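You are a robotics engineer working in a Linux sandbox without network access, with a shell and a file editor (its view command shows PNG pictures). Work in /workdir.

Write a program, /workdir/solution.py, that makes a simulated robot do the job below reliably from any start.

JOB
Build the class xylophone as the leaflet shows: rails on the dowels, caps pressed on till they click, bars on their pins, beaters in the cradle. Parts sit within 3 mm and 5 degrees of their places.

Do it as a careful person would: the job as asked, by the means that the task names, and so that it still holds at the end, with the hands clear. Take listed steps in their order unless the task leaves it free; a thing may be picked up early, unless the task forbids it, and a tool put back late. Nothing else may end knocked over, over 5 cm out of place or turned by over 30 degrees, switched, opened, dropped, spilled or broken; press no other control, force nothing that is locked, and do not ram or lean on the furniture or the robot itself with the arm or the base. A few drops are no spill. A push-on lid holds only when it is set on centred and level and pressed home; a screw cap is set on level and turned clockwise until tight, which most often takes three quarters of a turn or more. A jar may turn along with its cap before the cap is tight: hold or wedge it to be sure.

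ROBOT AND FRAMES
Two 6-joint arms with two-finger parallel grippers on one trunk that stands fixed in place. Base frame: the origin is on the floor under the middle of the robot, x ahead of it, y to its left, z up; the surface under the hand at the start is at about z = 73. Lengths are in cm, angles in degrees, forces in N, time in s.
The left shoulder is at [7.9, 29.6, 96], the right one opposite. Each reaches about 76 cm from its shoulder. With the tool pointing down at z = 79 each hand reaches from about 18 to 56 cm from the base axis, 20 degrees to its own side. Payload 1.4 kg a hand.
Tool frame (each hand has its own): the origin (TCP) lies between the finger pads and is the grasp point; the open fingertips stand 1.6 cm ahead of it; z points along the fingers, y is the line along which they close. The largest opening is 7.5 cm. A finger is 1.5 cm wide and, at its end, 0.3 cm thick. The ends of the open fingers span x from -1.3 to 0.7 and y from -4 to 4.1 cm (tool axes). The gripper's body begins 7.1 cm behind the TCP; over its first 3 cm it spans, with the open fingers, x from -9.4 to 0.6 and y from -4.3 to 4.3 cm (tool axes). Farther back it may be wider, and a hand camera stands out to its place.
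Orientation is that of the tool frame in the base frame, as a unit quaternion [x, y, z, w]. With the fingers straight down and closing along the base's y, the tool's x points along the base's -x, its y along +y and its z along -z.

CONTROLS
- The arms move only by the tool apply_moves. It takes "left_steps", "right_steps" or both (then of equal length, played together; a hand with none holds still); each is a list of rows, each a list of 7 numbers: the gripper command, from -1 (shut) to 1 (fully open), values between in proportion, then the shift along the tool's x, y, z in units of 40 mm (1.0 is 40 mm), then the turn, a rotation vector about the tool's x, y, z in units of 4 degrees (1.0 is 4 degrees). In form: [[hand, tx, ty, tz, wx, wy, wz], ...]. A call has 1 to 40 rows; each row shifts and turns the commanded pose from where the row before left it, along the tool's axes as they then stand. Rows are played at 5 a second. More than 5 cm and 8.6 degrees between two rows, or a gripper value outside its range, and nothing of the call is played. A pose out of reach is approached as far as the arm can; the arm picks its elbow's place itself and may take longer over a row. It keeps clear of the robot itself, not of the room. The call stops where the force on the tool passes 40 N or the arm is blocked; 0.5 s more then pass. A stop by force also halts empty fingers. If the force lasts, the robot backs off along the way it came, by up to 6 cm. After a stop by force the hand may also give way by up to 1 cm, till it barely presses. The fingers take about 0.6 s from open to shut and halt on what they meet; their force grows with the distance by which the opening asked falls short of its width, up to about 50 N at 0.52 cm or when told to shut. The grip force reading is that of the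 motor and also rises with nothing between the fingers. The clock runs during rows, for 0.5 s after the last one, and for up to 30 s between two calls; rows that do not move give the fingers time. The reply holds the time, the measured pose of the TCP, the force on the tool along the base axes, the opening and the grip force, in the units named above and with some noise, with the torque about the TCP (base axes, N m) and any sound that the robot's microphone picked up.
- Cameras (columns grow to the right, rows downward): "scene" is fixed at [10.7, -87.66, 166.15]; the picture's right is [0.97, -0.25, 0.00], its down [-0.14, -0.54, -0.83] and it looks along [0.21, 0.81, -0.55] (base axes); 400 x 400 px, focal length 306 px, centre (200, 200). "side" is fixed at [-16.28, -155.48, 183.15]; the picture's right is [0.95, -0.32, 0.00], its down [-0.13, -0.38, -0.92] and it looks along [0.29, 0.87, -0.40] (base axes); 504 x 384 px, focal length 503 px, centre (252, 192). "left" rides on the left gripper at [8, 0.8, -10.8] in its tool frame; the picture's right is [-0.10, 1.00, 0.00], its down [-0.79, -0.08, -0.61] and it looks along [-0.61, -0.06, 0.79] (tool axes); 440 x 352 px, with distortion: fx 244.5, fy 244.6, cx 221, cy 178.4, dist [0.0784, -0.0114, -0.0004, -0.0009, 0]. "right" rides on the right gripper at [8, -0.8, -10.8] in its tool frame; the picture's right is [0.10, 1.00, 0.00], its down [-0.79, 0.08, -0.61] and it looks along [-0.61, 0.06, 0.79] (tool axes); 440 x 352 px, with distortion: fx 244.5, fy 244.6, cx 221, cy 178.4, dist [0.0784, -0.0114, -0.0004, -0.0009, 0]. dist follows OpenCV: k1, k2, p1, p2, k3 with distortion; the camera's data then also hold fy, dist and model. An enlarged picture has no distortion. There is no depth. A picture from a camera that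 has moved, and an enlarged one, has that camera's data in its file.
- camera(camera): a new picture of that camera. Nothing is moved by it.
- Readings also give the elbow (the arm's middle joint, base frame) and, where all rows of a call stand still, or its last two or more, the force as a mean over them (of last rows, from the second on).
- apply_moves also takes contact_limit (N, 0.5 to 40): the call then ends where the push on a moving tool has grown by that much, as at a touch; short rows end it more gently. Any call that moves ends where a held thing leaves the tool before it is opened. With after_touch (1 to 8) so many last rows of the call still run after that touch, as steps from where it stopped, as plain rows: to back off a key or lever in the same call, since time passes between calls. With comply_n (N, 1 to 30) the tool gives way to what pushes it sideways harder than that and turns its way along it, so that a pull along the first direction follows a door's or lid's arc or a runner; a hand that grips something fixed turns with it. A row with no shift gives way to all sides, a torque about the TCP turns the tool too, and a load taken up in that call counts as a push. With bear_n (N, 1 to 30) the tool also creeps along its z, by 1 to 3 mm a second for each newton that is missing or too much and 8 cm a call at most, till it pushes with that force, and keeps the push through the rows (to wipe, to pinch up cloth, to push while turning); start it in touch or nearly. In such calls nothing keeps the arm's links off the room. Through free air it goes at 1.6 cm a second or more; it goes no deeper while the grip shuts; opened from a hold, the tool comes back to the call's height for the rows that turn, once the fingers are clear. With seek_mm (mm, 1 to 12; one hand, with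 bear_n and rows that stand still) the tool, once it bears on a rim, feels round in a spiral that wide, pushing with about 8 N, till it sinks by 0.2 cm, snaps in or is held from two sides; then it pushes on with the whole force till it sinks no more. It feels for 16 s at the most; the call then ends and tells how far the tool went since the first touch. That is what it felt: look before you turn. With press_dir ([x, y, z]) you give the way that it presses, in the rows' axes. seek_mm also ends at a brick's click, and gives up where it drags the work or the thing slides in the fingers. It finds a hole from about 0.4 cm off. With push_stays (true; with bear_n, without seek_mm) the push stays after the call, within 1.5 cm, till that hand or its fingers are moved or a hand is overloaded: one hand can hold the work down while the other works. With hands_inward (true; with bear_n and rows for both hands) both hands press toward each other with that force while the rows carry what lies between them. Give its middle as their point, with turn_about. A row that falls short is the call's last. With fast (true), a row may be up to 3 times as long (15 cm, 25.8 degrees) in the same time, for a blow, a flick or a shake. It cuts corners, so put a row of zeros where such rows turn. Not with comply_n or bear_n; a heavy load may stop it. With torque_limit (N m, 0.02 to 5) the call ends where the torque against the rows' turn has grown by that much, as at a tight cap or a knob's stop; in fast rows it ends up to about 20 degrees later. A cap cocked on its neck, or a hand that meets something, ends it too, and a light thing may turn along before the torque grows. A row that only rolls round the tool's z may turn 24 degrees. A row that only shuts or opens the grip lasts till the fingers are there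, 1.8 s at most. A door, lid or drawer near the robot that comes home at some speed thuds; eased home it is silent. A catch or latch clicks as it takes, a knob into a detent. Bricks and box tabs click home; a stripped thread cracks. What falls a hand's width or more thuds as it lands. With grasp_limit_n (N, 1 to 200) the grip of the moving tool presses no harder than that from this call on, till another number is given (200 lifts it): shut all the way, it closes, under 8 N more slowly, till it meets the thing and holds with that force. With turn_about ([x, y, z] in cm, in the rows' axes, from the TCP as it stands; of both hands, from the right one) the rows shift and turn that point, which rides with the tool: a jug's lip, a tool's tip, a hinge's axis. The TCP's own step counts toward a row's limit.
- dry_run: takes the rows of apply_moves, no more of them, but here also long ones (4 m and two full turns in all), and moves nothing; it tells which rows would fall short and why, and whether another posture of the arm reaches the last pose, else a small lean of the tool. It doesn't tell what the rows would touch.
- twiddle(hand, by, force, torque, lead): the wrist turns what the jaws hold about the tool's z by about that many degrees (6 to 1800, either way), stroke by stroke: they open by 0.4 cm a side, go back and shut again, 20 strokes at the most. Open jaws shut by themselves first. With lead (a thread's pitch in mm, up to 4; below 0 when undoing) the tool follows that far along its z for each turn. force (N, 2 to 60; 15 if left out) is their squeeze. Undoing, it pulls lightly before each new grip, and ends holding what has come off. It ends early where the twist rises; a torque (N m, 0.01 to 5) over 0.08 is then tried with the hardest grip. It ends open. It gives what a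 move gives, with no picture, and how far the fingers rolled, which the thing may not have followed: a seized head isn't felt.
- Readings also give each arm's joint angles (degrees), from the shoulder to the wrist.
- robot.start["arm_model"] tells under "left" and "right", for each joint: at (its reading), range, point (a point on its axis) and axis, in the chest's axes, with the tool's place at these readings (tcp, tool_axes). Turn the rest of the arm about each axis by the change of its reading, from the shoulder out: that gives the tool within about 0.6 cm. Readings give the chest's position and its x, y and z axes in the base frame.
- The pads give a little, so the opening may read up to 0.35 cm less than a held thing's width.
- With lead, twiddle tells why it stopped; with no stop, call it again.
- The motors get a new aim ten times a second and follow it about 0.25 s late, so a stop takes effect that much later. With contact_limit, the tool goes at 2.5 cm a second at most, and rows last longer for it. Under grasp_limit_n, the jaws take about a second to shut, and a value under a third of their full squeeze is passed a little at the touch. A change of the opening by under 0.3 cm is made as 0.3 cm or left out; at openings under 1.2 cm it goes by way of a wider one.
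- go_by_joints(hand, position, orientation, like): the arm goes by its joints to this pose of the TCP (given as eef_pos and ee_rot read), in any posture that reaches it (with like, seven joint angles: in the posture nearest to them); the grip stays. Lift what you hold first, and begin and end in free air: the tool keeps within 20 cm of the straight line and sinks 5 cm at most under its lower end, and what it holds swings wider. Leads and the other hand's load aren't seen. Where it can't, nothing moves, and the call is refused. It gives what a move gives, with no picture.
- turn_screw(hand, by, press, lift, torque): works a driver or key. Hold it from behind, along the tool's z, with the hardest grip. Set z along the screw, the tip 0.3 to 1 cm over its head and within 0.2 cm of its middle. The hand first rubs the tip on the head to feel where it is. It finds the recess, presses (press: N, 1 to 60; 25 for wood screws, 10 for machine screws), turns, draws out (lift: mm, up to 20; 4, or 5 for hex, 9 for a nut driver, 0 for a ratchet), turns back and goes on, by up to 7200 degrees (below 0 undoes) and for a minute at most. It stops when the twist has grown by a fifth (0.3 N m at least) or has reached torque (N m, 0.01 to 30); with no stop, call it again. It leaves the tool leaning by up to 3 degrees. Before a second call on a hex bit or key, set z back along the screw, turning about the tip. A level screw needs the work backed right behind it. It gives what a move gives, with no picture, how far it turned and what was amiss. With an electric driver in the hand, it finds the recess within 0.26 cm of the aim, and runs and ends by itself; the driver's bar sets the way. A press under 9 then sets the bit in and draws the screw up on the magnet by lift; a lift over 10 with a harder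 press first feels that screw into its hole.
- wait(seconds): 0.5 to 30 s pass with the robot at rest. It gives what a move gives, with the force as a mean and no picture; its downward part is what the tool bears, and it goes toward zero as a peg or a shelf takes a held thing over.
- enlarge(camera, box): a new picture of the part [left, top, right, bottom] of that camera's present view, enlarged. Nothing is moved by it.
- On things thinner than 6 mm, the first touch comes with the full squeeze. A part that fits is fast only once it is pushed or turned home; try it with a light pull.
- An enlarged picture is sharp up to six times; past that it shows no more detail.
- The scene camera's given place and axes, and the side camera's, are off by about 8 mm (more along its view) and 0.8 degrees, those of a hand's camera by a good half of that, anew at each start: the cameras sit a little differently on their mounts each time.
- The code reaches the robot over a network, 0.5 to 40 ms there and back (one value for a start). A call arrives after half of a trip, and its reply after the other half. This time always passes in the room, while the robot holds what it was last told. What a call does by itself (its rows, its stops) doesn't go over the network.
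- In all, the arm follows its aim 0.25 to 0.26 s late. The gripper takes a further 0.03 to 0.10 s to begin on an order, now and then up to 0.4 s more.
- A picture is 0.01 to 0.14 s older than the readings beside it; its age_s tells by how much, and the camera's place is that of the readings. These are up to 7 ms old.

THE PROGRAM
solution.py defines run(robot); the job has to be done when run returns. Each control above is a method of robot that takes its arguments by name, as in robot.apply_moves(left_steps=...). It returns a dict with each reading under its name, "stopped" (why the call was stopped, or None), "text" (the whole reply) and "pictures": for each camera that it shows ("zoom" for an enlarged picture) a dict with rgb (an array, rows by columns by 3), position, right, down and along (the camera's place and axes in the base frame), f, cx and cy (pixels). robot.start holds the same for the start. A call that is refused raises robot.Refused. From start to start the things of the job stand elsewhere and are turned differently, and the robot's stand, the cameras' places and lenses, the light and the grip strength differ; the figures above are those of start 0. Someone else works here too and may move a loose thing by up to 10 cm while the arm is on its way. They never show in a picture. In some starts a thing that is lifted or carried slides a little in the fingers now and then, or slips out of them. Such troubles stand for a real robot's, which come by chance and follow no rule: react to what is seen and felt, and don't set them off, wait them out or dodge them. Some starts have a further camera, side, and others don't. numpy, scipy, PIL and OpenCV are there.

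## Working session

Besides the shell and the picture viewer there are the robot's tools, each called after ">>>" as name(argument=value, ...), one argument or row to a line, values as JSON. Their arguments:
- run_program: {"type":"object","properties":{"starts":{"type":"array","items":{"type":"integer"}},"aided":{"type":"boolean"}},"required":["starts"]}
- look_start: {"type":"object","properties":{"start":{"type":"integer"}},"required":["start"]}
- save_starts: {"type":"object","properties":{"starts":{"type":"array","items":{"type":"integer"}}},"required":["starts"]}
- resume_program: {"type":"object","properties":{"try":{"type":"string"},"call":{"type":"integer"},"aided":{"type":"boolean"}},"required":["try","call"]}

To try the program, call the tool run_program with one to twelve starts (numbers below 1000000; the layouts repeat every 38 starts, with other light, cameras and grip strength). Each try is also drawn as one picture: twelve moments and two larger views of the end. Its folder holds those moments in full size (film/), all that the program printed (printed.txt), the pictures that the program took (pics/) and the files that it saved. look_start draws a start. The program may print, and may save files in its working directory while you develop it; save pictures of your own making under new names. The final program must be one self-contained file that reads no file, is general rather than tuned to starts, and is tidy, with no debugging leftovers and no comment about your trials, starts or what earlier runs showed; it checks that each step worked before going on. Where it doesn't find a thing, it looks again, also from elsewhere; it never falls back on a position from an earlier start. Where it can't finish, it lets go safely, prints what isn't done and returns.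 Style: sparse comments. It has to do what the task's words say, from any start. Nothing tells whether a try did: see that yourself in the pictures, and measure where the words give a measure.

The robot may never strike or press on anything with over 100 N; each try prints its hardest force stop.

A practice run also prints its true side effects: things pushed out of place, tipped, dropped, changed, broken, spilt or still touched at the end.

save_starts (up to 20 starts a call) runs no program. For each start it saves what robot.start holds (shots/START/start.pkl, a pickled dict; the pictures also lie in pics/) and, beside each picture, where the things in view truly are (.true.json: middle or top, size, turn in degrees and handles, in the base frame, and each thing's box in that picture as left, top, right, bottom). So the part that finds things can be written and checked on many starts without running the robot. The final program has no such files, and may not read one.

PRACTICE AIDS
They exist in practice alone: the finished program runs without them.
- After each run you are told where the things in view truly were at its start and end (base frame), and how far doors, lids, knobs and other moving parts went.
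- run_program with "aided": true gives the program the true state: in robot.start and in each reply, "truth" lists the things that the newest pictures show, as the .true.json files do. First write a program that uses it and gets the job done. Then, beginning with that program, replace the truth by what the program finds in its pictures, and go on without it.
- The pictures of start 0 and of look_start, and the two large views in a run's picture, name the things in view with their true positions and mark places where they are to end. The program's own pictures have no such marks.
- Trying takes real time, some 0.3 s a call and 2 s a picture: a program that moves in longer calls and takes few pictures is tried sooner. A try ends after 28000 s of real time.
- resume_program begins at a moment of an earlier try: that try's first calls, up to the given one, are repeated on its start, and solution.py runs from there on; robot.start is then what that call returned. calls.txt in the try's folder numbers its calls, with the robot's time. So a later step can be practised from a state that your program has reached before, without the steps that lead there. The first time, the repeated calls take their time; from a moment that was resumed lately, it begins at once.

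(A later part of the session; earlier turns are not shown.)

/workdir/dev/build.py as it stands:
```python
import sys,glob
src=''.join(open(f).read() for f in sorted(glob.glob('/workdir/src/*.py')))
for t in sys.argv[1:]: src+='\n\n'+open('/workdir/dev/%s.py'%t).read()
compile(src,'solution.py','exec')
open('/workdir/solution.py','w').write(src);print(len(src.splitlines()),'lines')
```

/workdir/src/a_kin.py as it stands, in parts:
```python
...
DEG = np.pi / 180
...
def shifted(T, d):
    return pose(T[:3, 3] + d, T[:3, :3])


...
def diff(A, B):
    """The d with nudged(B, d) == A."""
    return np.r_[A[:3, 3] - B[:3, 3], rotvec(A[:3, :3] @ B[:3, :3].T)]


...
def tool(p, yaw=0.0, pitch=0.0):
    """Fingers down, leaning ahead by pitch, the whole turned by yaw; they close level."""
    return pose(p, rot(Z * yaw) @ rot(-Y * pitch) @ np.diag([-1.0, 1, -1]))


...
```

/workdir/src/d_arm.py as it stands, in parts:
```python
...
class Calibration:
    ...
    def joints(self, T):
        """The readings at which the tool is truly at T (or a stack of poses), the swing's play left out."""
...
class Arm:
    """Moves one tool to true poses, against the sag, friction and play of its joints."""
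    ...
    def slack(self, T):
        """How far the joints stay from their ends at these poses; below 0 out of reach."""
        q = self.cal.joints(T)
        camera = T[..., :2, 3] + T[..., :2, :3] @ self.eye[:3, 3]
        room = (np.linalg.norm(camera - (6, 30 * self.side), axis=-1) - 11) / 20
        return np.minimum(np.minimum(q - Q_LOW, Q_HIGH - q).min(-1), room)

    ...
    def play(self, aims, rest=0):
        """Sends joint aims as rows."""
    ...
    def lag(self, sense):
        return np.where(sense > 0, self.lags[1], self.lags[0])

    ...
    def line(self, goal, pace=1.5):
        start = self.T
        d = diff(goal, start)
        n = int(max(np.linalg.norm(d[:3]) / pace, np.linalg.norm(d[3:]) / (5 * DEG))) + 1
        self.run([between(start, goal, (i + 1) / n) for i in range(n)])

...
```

>>> run_program(
  starts=[44,47,39],
  aided=true,
)

```text
start 44: the program crashed; ended at 39 s after 39 calls; force stops 0; side effects: none; picture: runs/011_start44/film.png
truly, at the start (base frame, cm): pinned felt rail middle [25.3, 4.0, 75.7], turned -90.0 degrees; pinned felt rail middle [29.3, 4.0, 75.7], turned -90.0 degrees; red note bar middle [46.7, -21.6, 74.7], turned -90.0 degrees; orange note bar middle [46.7, 34.5, 74.7], turned -90.0 degrees; yellow note bar middle [46.7, -31.4, 74.7], turned -90.0 degrees; green note bar middle [46.7, 24.7, 74.7], turned -90.0 degrees; teal note bar middle [46.7, -16.7, 74.7], turned -90.0 degrees; blue note bar middle [46.7, 39.4, 74.7], turned -90.0 degrees; purple note bar middle [46.7, -26.5, 74.7], turned -90.0 degrees; pink note bar middle [46.7, 29.6, 74.7], turned -90.0 degrees; xylophone beater middle [44.9, 44.2, 76.1], turned 91.0 degrees; xylophone beater middle [44.8, -36.2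, 76.1], turned 91.0 degrees; black dowel cap middle [24.0, 29.8, 75.0], turned 171.0 degrees; black dowel cap middle [29.7, 26.1, 75.0], turned 5.0 degrees; black dowel cap middle [23.4, -16.3, 75.0], turned 7.0 degrees; black dowel cap middle [33.6, -30.4, 75.0], turned 11.0 degrees
truly, at the end (base frame, cm): pinned felt rail middle [25.3, 4.0, 75.7], turned -90.0 degrees; pinned felt rail middle [29.3, 4.0, 75.7], turned -90.0 degrees; red note bar middle [46.7, -21.6, 74.7], turned -90.0 degrees; orange note bar middle [46.7, 34.5, 74.7], turned -90.0 degrees; yellow note bar middle [46.7, -31.4, 74.7], turned -90.0 degrees; green note bar middle [46.7, 24.7, 74.7], turned -90.0 degrees; teal note bar middle [46.7, -16.7, 74.7], turned -90.0 degrees; blue note bar middle [46.7, 39.4, 74.7], turned -90.0 degrees; purple note bar middle [46.7, -26.5, 74.7], turned -90.0 degrees; pink note bar middle [46.7, 29.6, 74.7], turned -90.0 degrees; xylophone beater middle [44.9, 44.2, 76.1], turned 91.0 degrees; xylophone beater middle [44.8, -36.2, 76.1], turned 91.0 degrees; black dowel cap middle [24.0, 29.8, 75.0], turned 171.0 degrees; black dowel cap middle [29.7, 26.1, 75.0], turned 5.0 degrees; xylophone work board middle [39.6, 4.0, 74.8], turned -90.0 degrees; xylophone sound box middle [43.9, 4.0, 77.3], turned -90.0 degrees
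[45.  5.] [ 48. -25.  44.] [0.02 0.02 0.04] [-0.01 -0.04  0.1 ] [0.01 0.05 0.21] [-0.1   0.08  0.  ] [-0.    0.    0.03]
[ 54. -16.] [38. -9. 34.] [-0.07  0.    0.15] [-0.1  -0.01 -0.06] [0.02 0.01 0.16] [-0.01  0.22  0.05] [ 0.02 -0.02  0.1 ]
[ 33. -24.] [ 7. 33. 40.] [ 0.05  0.05 -0.14] [ 0.2  -0.    0.09] [-0.08 -0.   -0.03] [-0.49  0.19  0.11] [-0.01  0.03 -0.12]
[44.  7.] [ 54. -38.  54.] [ 0.02 -0.24 -0.23] [ 0.02 -0.03 -0.  ] [-0.02 -0.06 -0.18] [-0.05  0.57 -0.05] [-0.01 -0.05 -0.1 ]
Traceback (most recent call last):
  File "solution.py", line 683, in run
    a.line(shifted(T,Z*6),3);a.line(shifted(T,Z*3));e0=diff(a.T,shifted(T,Z*3))
    ~~~~~~^^^^^^^^^^^^^^^^^^
  File "solution.py", line 633, in line
    self.run([between(start, goal, (i + 1) / n) for i in range(n)])
    ~~~~~~~~^^^^^^^^^^^^^^^^^^^^^^^^^^^^^^^^^^^^^^^^^^^^^^^^^^^^^^^
  File "solution.py", line 627, in run
    self.play(aims, 1)
    ~~~~~~~~~^^^^^^^^^
  File "solution.py", line 601, in play
    raise Trouble(reply["stopped"] or short[0])
<run_path>.Trouble: right hand out of reach, approached as far as the arm can

start 47: the program crashed; ended at 3 s after 2 calls; force stops 0; side effects: none; picture: runs/011_start47/film.png
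truly, at the start (base frame, cm): pinned felt rail middle [30.3, -6.0, 75.7], turned -90.0 degrees; pinned felt rail middle [34.3, -6.0, 75.7], turned -90.0 degrees; red note bar middle [51.7, -31.6, 74.7], turned -90.0 degrees; orange note bar middle [51.7, 24.5, 74.7], turned -90.0 degrees; yellow note bar middle [51.7, -41.4, 74.7], turned -90.0 degrees; green note bar middle [51.7, 14.7, 74.7], turned -90.0 degrees; teal note bar middle [51.7, -26.7, 74.7], turned -90.0 degrees; blue note bar middle [51.7, 29.4, 74.7], turned -90.0 degrees; purple note bar middle [51.7, -36.5, 74.7], turned -90.0 degrees; pink note bar middle [51.7, 19.6, 74.7], turned -90.0 degrees; xylophone beater middle [49.9, 34.2, 76.1], turned 91.0 degrees; xylophone beater middle [49.8, -46.2, 76.1], turned 91.0 degrees; black dowel cap middle [41.6, 29.9, 75.0], turned -52.0 degrees; black dowel cap middle [42.4, 20.0, 75.0], turned -72.0 degrees; black dowel cap middle [40.4, -34.6, 75.0], turned -43.0 degrees; black dowel cap middle [35.0, -41.8, 75.0], turned 180.0 degrees
truly, at the end (base frame, cm): pinned felt rail middle [30.3, -6.0, 75.7], turned -90.0 degrees; pinned felt rail middle [34.3, -6.0, 75.7], turned -90.0 degrees; red note bar middle [51.7, -31.6, 74.7], turned -90.0 degrees; orange note bar middle [51.7, 24.5, 74.7], turned -90.0 degrees; yellow note bar middle [51.7, -41.4, 74.7], turned -90.0 degrees; green note bar middle [51.7, 14.7, 74.7], turned -90.0 degrees; teal note bar middle [51.7, -26.7, 74.7], turned -90.0 degrees; blue note bar middle [51.7, 29.4, 74.7], turned -90.0 degrees; purple note bar middle [51.7, -36.5, 74.7], turned -90.0 degrees; pink note bar middle [51.7, 19.6, 74.7], turned -90.0 degrees; xylophone beater middle [49.9, 34.2, 76.1],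 turned 91.0 degrees; xylophone beater middle [49.8, -46.2, 76.1], turned 91.0 degrees; black dowel cap middle [41.6, 29.9, 75.0], turned -52.0 degrees; black dowel cap middle [42.4, 20.0, 75.0], turned -72.0 degrees; black dowel cap middle [40.4, -34.6, 75.0], turned -43.0 degrees; black dowel cap middle [35.0, -41.8, 75.0], turned 180.0 degrees
Traceback (most recent call last):
  File "solution.py", line 683, in run
    a.line(shifted(T,Z*6),3);a.line(shifted(T,Z*3));e0=diff(a.T,shifted(T,Z*3))
    ~~~~~~^^^^^^^^^^^^^^^^^^
  File "solution.py", line 633, in line
    self.run([between(start, goal, (i + 1) / n) for i in range(n)])
    ~~~~~~~~^^^^^^^^^^^^^^^^^^^^^^^^^^^^^^^^^^^^^^^^^^^^^^^^^^^^^^^
  File "solution.py", line 627, in run
    self.play(aims, 1)
    ~~~~~~~~~^^^^^^^^^
  File "solution.py", line 601, in play
    raise Trouble(reply["stopped"] or short[0])
<run_path>.Trouble: right hand out of reach, approached as far as the arm can

start 39: the program ran to its end; ended at 203 s after 206 calls; force stops 0; side effects: none; picture: runs/011_start39/film.png
truly, at the start (base frame, cm): pinned felt rail middle [35.3, -11.0, 75.7], turned -90.0 degrees; pinned felt rail middle [39.3, -11.0, 75.7], turned -90.0 degrees; red note bar middle [56.7, -36.6, 74.7], turned -90.0 degrees; orange note bar middle [56.7, 19.5, 74.7], turned -90.0 degrees; yellow note bar middle [56.7, -46.4, 74.7], turned -90.0 degrees; green note bar middle [37.6, 21.4, 74.7], turned 91.0 degrees; teal note bar middle [56.7, -31.7, 74.7], turned -90.0 degrees; blue note bar middle [56.7, 24.4, 74.7], turned -90.0 degrees; purple note bar middle [40.9, -42.2, 74.7], turned -31.0 degrees; pink note bar middle [56.7, 14.6, 74.7], turned -90.0 degrees; xylophone beater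 middle [54.9, 29.2, 76.1], turned 90.0 degrees; xylophone beater middle [54.8, -51.2, 76.1], turned 90.0 degrees; black dowel cap middle [45.1, 25.3, 75.0], turned -124.0 degrees; black dowel cap middle [34.5, 10.5, 75.0], turned -150.0 degrees; black dowel cap middle [62.1, -42.6, 75.0], turned 72.0 degrees; black dowel cap middle [31.4, -27.6, 73.8], turned -102.0 degrees
truly, at the end (base frame, cm): pinned felt rail middle [35.3, -11.0, 75.7], turned -90.0 degrees; pinned felt rail middle [39.3, -11.0, 75.7], turned -90.0 degrees; red note bar middle [56.7, -36.6, 74.7], turned -90.0 degrees; orange note bar middle [56.7, 19.5, 74.7], turned -90.0 degrees; yellow note bar middle [56.7, -46.4, 74.7], turned -90.0 degrees; green note bar middle [37.6, 21.4, 74.7], turned 91.0 degrees; teal note bar middle [56.7, -31.7, 74.7], turned -90.0 degrees; blue note bar middle [56.7, 24.4, 74.7], turned -90.0 degrees; purple note bar middle [40.9, -42.2, 74.7], turned -31.0 degrees; pink note bar middle [56.7, 14.6, 74.7], turned -90.0 degrees; xylophone beater middle [54.9, 29.2, 76.1], turned 90.0 degrees; xylophone beater middle [54.8, -51.2, 76.1], turned 90.0 degrees; black dowel cap middle [34.5, 10.5, 75.0], turned -150.0 degrees; xylophone work board middle [49.6, -11.0, 74.8], turned -90.0 degrees; xylophone sound box middle [53.9, -11.0, 77.3], turned -90.0 degrees; purple jack plug middle [69.0, 17.2, 73.6], turned -180.0 degrees
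[-0.    0.03  0.06] [-0.1  -0.02  0.18] [ 0.12  0.02 -0.02]
[33.  6.] [ 49. -30.  67.] [-0.06  0.06 -0.06] [-0.02  0.03  0.01] [0.08 0.04 0.08] [ 0.31 -0.35  0.04] [0.02 0.14 0.11]
[ 44. -42.] [16. 25. 20.] [ 0.14 -0.03  0.13] [-0.09 -0.02  0.03] [-0.05  0.03  0.06] [-0.07 -0.   -0.02] [ 0.03 -0.01  0.09]
[ 57. -18.] [ 44. -20.  39.] [ 0.08 -0.07 -0.01] [ 0.06 -0.01  0.14] [ 0.13 -0.    0.47] [0.44 0.11 0.03] [ 0.09 -0.05  0.2 ]
[51. -3.] [ 47. -25.  43.] [ 0.02  0.02 -0.07] [ 0.06  0.05 -0.07] [-0.02 -0.03  0.09] [-0.07  0.01  0.23] [0.07 0.01 0.16]
[ 37. -45.] [10. 31. 26.] [0.13 0.05 0.01] [ 0.13 -0.07  0.12] [-0.03  0.05 -0.11] [-0.42  0.18  0.1 ] [-0.04  0.06 -0.08]
[ 35. -11.] [ 7. 38. 16.] [-0.04 -0.09 -0.15] [-0.02 -0.04 -0.11] [-0.09 -0.08 -0.17] [0.37 0.25 0.  ] [-0.   -0.05 -0.13]
[51.  4.] [ 55. -40.  48.] [-0.13 -0.2  -0.36] [-0.02 -0.05  0.15] [-0.07 -0.08 -0.08] [0.22 0.43 0.07] [ 0.01 -0.06  0.18]
[ 37. -23.] [ 6. 35. 27.] [-0.05  0.06 -0.14] [-0.05 -0.07  0.02] [-0.09 -0.04  0.01] [-0.51 -0.13 -0.12] [0.01 0.08 0.1 ]
[ 50. -22.] [32. -1. 36.] [-0.05 -0.06  0.2 ] [0.03 0.02 0.42] [-0.13 -0.06 -0.03] [ 0.3   0.25 -0.07] [ 0.03 -0.04  0.13]
[ 46. -35.] [35. -7. 53.] [ 0.   -0.1   0.06] [ 0.09  0.02 -0.06] [0.02 0.01 0.17] [ 0.2  -0.09  0.03] [-0.14 -0.02 -0.07]
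[37. -5.] [36. -8. 58.] [-0.04 -0.1  -0.1 ] [0.09 0.07 0.12] [-0.04 -0.02  0.23] [ 0.07 -0.27 -0.06] [ 0.02 -0.04  0.12]
[ 51. -21.] [28.  9. 24.] [-0.17 -0.06 -0.25] [-0.05  0.03 -0.  ] [-0.01  0.01  0.09] [-0.41  0.01  0.04] [-0.09 -0.02  0.  ]
[ 43. -26.] [29.  2. 51.] [-0.03  0.    0.04] [-0.09 -0.01 -0.08] [0.13 0.06 0.14] [-0.09 -0.16 -0.03] [0.01 0.02 0.22]
[ 39. -14.] [12. 30. 22.] [ 0.04 -0.18 -0.06] [-0.    0.08  0.05] [0.12 0.07 0.18] [-0.35 -0.02  0.1 ] [-0.07 -0.04 -0.01]
[ 31. -19.] [10. 30. 46.] [-0.12 -0.03 -0.04] [-0.03 -0.01  0.22] [-0.1   0.   -0.04] [ 0.01  0.16 -0.02] [ 0.   -0.06  0.11]
[38. -4.] [ 38. -11.  59.] [ 0.09 -0.13  0.14] [0.13 0.1  0.15] [-0.16 -0.1   0.03] [-0.12  0.22 -0.08] [-0.18 -0.12 -0.05]
[38. -0.] [31.  2. 39.] [-0.01 -0.02 -0.02] [-0.04 -0.08 -0.  ] [-0.03  0.03 -0.01] [0.21 0.28 0.09] [-0.02 -0.04 -0.17]
[36. -0.] [24. 15. 28.] [ 0.1  -0.16 -0.05] [-0.12 -0.16 -0.3 ] [ 0.08 -0.04  0.09] [ 0.45  0.28 -0.23] [-0.05 -0.09 -0.15]
rms
 [[0.08 0.1  0.15 0.18 0.25 0.2 ]
 [0.07 0.06 0.15 0.32 0.32 0.1 ]
 [0.09 0.05 0.14 0.3  0.26 0.12]
 [0.08 0.06 0.12 0.35 0.36 0.09]] 
 [[-0.3  -1.17 -0.7  -0.66 -0.35 -0.18]
 [ 0.3   0.65  0.69  0.5   0.37  0.32]]
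```

```bash
cd /workdir; cat > dev/x2.py <<'E'
np.set_printoptions(precision=2,suppress=True,linewidth=170)
import pickle
def run(robot):
    a=Arm(robot,'right');b=Arm(robot,'left');rng=np.random.default_rng(1);E={};
    b.line(tool([28,45,95]),3)
    def rec(k,T): 
        e=diff(a.T,T);E.setdefault(k,[]).append(np.r_[e[:3],e[3:]/DEG,(a.q-a.cal.joints(T))/DEG])
    for k in range(10):
        while True:
            T=tool([rng.uniform(28,62),rng.uniform(-45,8),86],rng.uniform(-5,5)*DEG,rng.uniform(0,35)*DEG)
            if a.slack(T)>3*DEG and a.slack(shifted(T,Z*6))>3*DEG: break
        a.line(shifted(T,Z*6),3);q=a.cal.joints(T)
        for name,n,h in (('slow',6,1.8),('fast',2,1.8)):
            c=np.zeros(6);up=a.cal.joints(shifted(T,Z*h))-q;s=np.sign(-up);up=-s*np.maximum(np.abs(up),.6*DEG)
            for i in range(4):
                a.play([q+c+up+a.lag(-s)],1)
                a.play([q+c+up*(1-(j+1)/n)+a.lag(s) for j in range(n)],0);rec((name,i),T);c-=a.q-q
        for name,m,A in (('dith1',1,1.6),('dith2',2,1.2)):
            c=a.lags.mean(0).copy()
            for i in range(4):
                amp=(a.lags[1]-a.lags[0])/2
                a.play([q+c+amp*A*1.3*(-1)**j*(1-j/10) for j in range(11) for _ in range(m)],1);rec((name,i),T);c-=a.q-q
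    for k,v in E.items(): print(k,np.sqrt((np.array(v)**2).mean(0)))
    pickle.dump(E,open('E.pkl','wb'))
E
python3 dev/build.py x2
```

```text
699 lines
```

>>> run_program(
  starts=[44,47],
  aided=true,
)

```text
start 44: the program ran to its end; ended at 530 s after 251 calls; force stops 0; side effects: none; picture: runs/012_start44/film.png
truly, at the start (base frame, cm): pinned felt rail middle [25.3, 4.0, 75.7], turned -90.0 degrees; pinned felt rail middle [29.3, 4.0, 75.7], turned -90.0 degrees; red note bar middle [46.7, -21.6, 74.7], turned -90.0 degrees; orange note bar middle [46.7, 34.5, 74.7], turned -90.0 degrees; yellow note bar middle [46.7, -31.4, 74.7], turned -90.0 degrees; green note bar middle [46.7, 24.7, 74.7], turned -90.0 degrees; teal note bar middle [46.7, -16.7, 74.7], turned -90.0 degrees; blue note bar middle [46.7, 39.4, 74.7], turned -90.0 degrees; purple note bar middle [46.7, -26.5, 74.7], turned -90.0 degrees; pink note bar middle [46.7, 29.6, 74.7], turned -90.0 degrees; xylophone beater middle [44.9, 44.2, 76.1], turned 91.0 degrees; xylophone beater middle [44.8, -36.2, 76.1], turned 91.0 degrees; black dowel cap middle [24.0, 29.8, 75.0], turned 171.0 degrees; black dowel cap middle [29.7, 26.1, 75.0], turned 5.0 degrees; black dowel cap middle [23.4, -16.3, 75.0], turned 7.0 degrees; black dowel cap middle [33.6, -30.4, 75.0], turned 11.0 degrees
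truly, at the end (base frame, cm): pinned felt rail middle [25.3, 4.0, 75.7], turned -90.0 degrees; pinned felt rail middle [29.3, 4.0, 75.7], turned -90.0 degrees; red note bar middle [46.7, -21.6, 74.7], turned -90.0 degrees; orange note bar middle [46.7, 34.5, 74.7], turned -90.0 degrees; yellow note bar middle [46.7, -31.4, 74.7], turned -90.0 degrees; green note bar middle [46.7, 24.7, 74.7], turned -90.0 degrees; teal note bar middle [46.7, -16.7, 74.7], turned -90.0 degrees; blue note bar middle [46.7, 39.4, 74.7], turned -90.0 degrees; purple note bar middle [46.7, -26.5, 74.7], turned -90.0 degrees; pink note bar middle [46.7, 29.6, 74.7], turned -90.0 degrees; xylophone beater middle [44.9, 44.2, 76.1], turned 91.0 degrees; xylophone beater middle [44.8, -36.2, 76.1], turned 91.0 degrees; black dowel cap middle [24.0, 29.8, 75.0], turned 171.0 degrees; black dowel cap middle [29.7, 26.1, 75.0], turned 5.0 degrees; black power plug middle [59.0, -23.0, 73.6], turned 0.0 degrees; black power plug middle [63.2, -23.0, 73.6], turned 0.0 degrees
('slow', 0) [0.17 0.09 0.12 0.2  0.32 0.23 0.17 0.5  0.98 0.82 0.23 0.17]
('slow', 1) [0.06 0.09 0.08 0.13 0.13 0.23 0.12 0.14 0.26 0.23 0.16 0.16]
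('slow', 2) [0.08 0.08 0.1  0.13 0.15 0.16 0.07 0.19 0.37 0.32 0.15 0.12]
('slow', 3) [0.05 0.08 0.07 0.15 0.16 0.12 0.05 0.14 0.26 0.32 0.09 0.08]
('fast', 0) [0.09 0.07 0.15 0.3  0.45 0.16 0.12 0.61 1.04 0.98 0.13 0.12]
('fast', 1) [0.09 0.08 0.15 0.11 0.14 0.18 0.08 0.19 0.43 0.31 0.13 0.17]
('fast', 2) [0.1  0.08 0.15 0.11 0.23 0.12 0.07 0.21 0.42 0.28 0.12 0.12]
('fast', 3) [0.08 0.05 0.2  0.14 0.22 0.15 0.09 0.28 0.48 0.41 0.09 0.13]
('dith1', 0) [0.19 0.09 0.31 0.15 0.22 0.21 0.15 0.26 1.01 0.75 0.11 0.21]
('dith1', 1) [0.08 0.07 0.13 0.1  0.21 0.16 0.09 0.19 0.26 0.22 0.11 0.16]
('dith1', 2) [0.08 0.06 0.13 0.11 0.21 0.18 0.07 0.11 0.24 0.24 0.09 0.16]
('dith1', 3) [0.1  0.06 0.08 0.11 0.24 0.2  0.05 0.07 0.18 0.24 0.1  0.17]
('dith2', 0) [0.17 0.08 0.26 0.15 0.14 0.12 0.18 0.22 0.88 0.66 0.14 0.16]
('dith2', 1) [0.1  0.07 0.13 0.12 0.26 0.12 0.08 0.18 0.17 0.17 0.1  0.11]
('dith2', 2) [0.14 0.05 0.13 0.1  0.27 0.15 0.05 0.11 0.21 0.2  0.13 0.13]
('dith2', 3) [0.06 0.07 0.09 0.12 0.22 0.19 0.05 0.08 0.21 0.29 0.16 0.15]

start 47: the program ran to its end; ended at 534 s after 251 calls; force stops 0; side effects: none; picture: runs/012_start47/film.png
truly, at the start (base frame, cm): pinned felt rail middle [30.3, -6.0, 75.7], turned -90.0 degrees; pinned felt rail middle [34.3, -6.0, 75.7], turned -90.0 degrees; red note bar middle [51.7, -31.6, 74.7], turned -90.0 degrees; orange note bar middle [51.7, 24.5, 74.7], turned -90.0 degrees; yellow note bar middle [51.7, -41.4, 74.7], turned -90.0 degrees; green note bar middle [51.7, 14.7, 74.7], turned -90.0 degrees; teal note bar middle [51.7, -26.7, 74.7], turned -90.0 degrees; blue note bar middle [51.7, 29.4, 74.7], turned -90.0 degrees; purple note bar middle [51.7, -36.5, 74.7], turned -90.0 degrees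; pink note bar middle [51.7, 19.6, 74.7], turned -90.0 degrees; xylophone beater middle [49.9, 34.2, 76.1], turned 91.0 degrees; xylophone beater middle [49.8, -46.2, 76.1], turned 91.0 degrees; black dowel cap middle [41.6, 29.9, 75.0], turned -52.0 degrees; black dowel cap middle [42.4, 20.0, 75.0], turned -72.0 degrees; black dowel cap middle [40.4, -34.6, 75.0], turned -43.0 degrees; black dowel cap middle [35.0, -41.8, 75.0], turned 180.0 degrees
truly, at the end (base frame, cm): pinned felt rail middle [30.3, -6.0, 75.7], turned -90.0 degrees; pinned felt rail middle [34.3, -6.0, 75.7], turned -90.0 degrees; red note bar middle [51.7, -31.6, 74.7], turned -90.0 degrees; orange note bar middle [51.7, 24.5, 74.7], turned -90.0 degrees; yellow note bar middle [51.7, -41.4, 74.7], turned -90.0 degrees; green note bar middle [51.7, 14.7, 74.7], turned -90.0 degrees; teal note bar middle [51.7, -26.7, 74.7], turned -90.0 degrees; blue note bar middle [51.7, 29.4, 74.7], turned -90.0 degrees; purple note bar middle [51.7, -36.5, 74.7], turned -90.0 degrees; pink note bar middle [51.7, 19.6, 74.7], turned -90.0 degrees; xylophone beater middle [49.9, 34.2, 76.1], turned 91.0 degrees; xylophone beater middle [49.8, -46.2, 76.1], turned 91.0 degrees; black dowel cap middle [41.6, 29.9, 75.0], turned -52.0 degrees; black dowel cap middle [42.4, 20.0, 75.0], turned -72.0 degrees; black dowel cap middle [40.4, -34.6, 75.0], turned -43.0 degrees; black dowel cap middle [35.0, -41.8, 75.0], turned 180.0 degrees
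('slow', 0) [0.14 0.27 0.1  0.16 0.26 0.24 0.3  0.34 0.52 0.5  0.15 0.26]
('slow', 1) [0.09 0.12 0.09 0.17 0.17 0.2  0.14 0.24 0.46 0.43 0.15 0.12]
('slow', 2) [0.11 0.08 0.18 0.13 0.11 0.22 0.06 0.16 0.36 0.38 0.07 0.13]
('slow', 3) [0.08 0.12 0.13 0.17 0.16 0.23 0.08 0.16 0.38 0.17 0.09 0.14]
('fast', 0) [0.12 0.15 0.23 0.21 0.44 0.17 0.17 0.46 0.76 0.66 0.08 0.15]
('fast', 1) [0.16 0.14 0.35 0.23 0.23 0.13 0.12 0.28 0.78 0.51 0.08 0.13]
('fast', 2) [0.08 0.1  0.2  0.17 0.15 0.14 0.09 0.26 0.35 0.28 0.09 0.08]
('fast', 3) [0.15 0.1  0.31 0.19 0.2  0.13 0.1  0.32 0.8  0.6  0.07 0.13]
('dith1', 0) [0.15 0.2  0.3  0.21 0.22 0.15 0.52 0.33 0.48 0.54 0.19 0.4 ]
('dith1', 1) [0.14 0.13 0.15 0.13 0.15 0.26 0.17 0.22 0.43 0.26 0.1  0.25]
('dith1', 2) [0.12 0.12 0.28 0.21 0.21 0.2  0.08 0.32 0.58 0.39 0.09 0.16]
('dith1', 3) [0.13 0.11 0.26 0.17 0.21 0.21 0.11 0.27 0.48 0.25 0.09 0.21]
('dith2', 0) [0.12 0.23 0.2  0.11 0.26 0.14 0.53 0.4  0.57 0.53 0.23 0.43]
('dith2', 1) [0.16 0.14 0.22 0.21 0.23 0.3  0.15 0.2  0.47 0.26 0.14 0.2 ]
('dith2', 2) [0.14 0.13 0.19 0.22 0.28 0.17 0.09 0.2  0.32 0.2  0.11 0.12]
('dith2', 3) [0.16 0.14 0.22 0.22 0.29 0.24 0.09 0.18 0.54 0.31 0.1  0.2 ]
```

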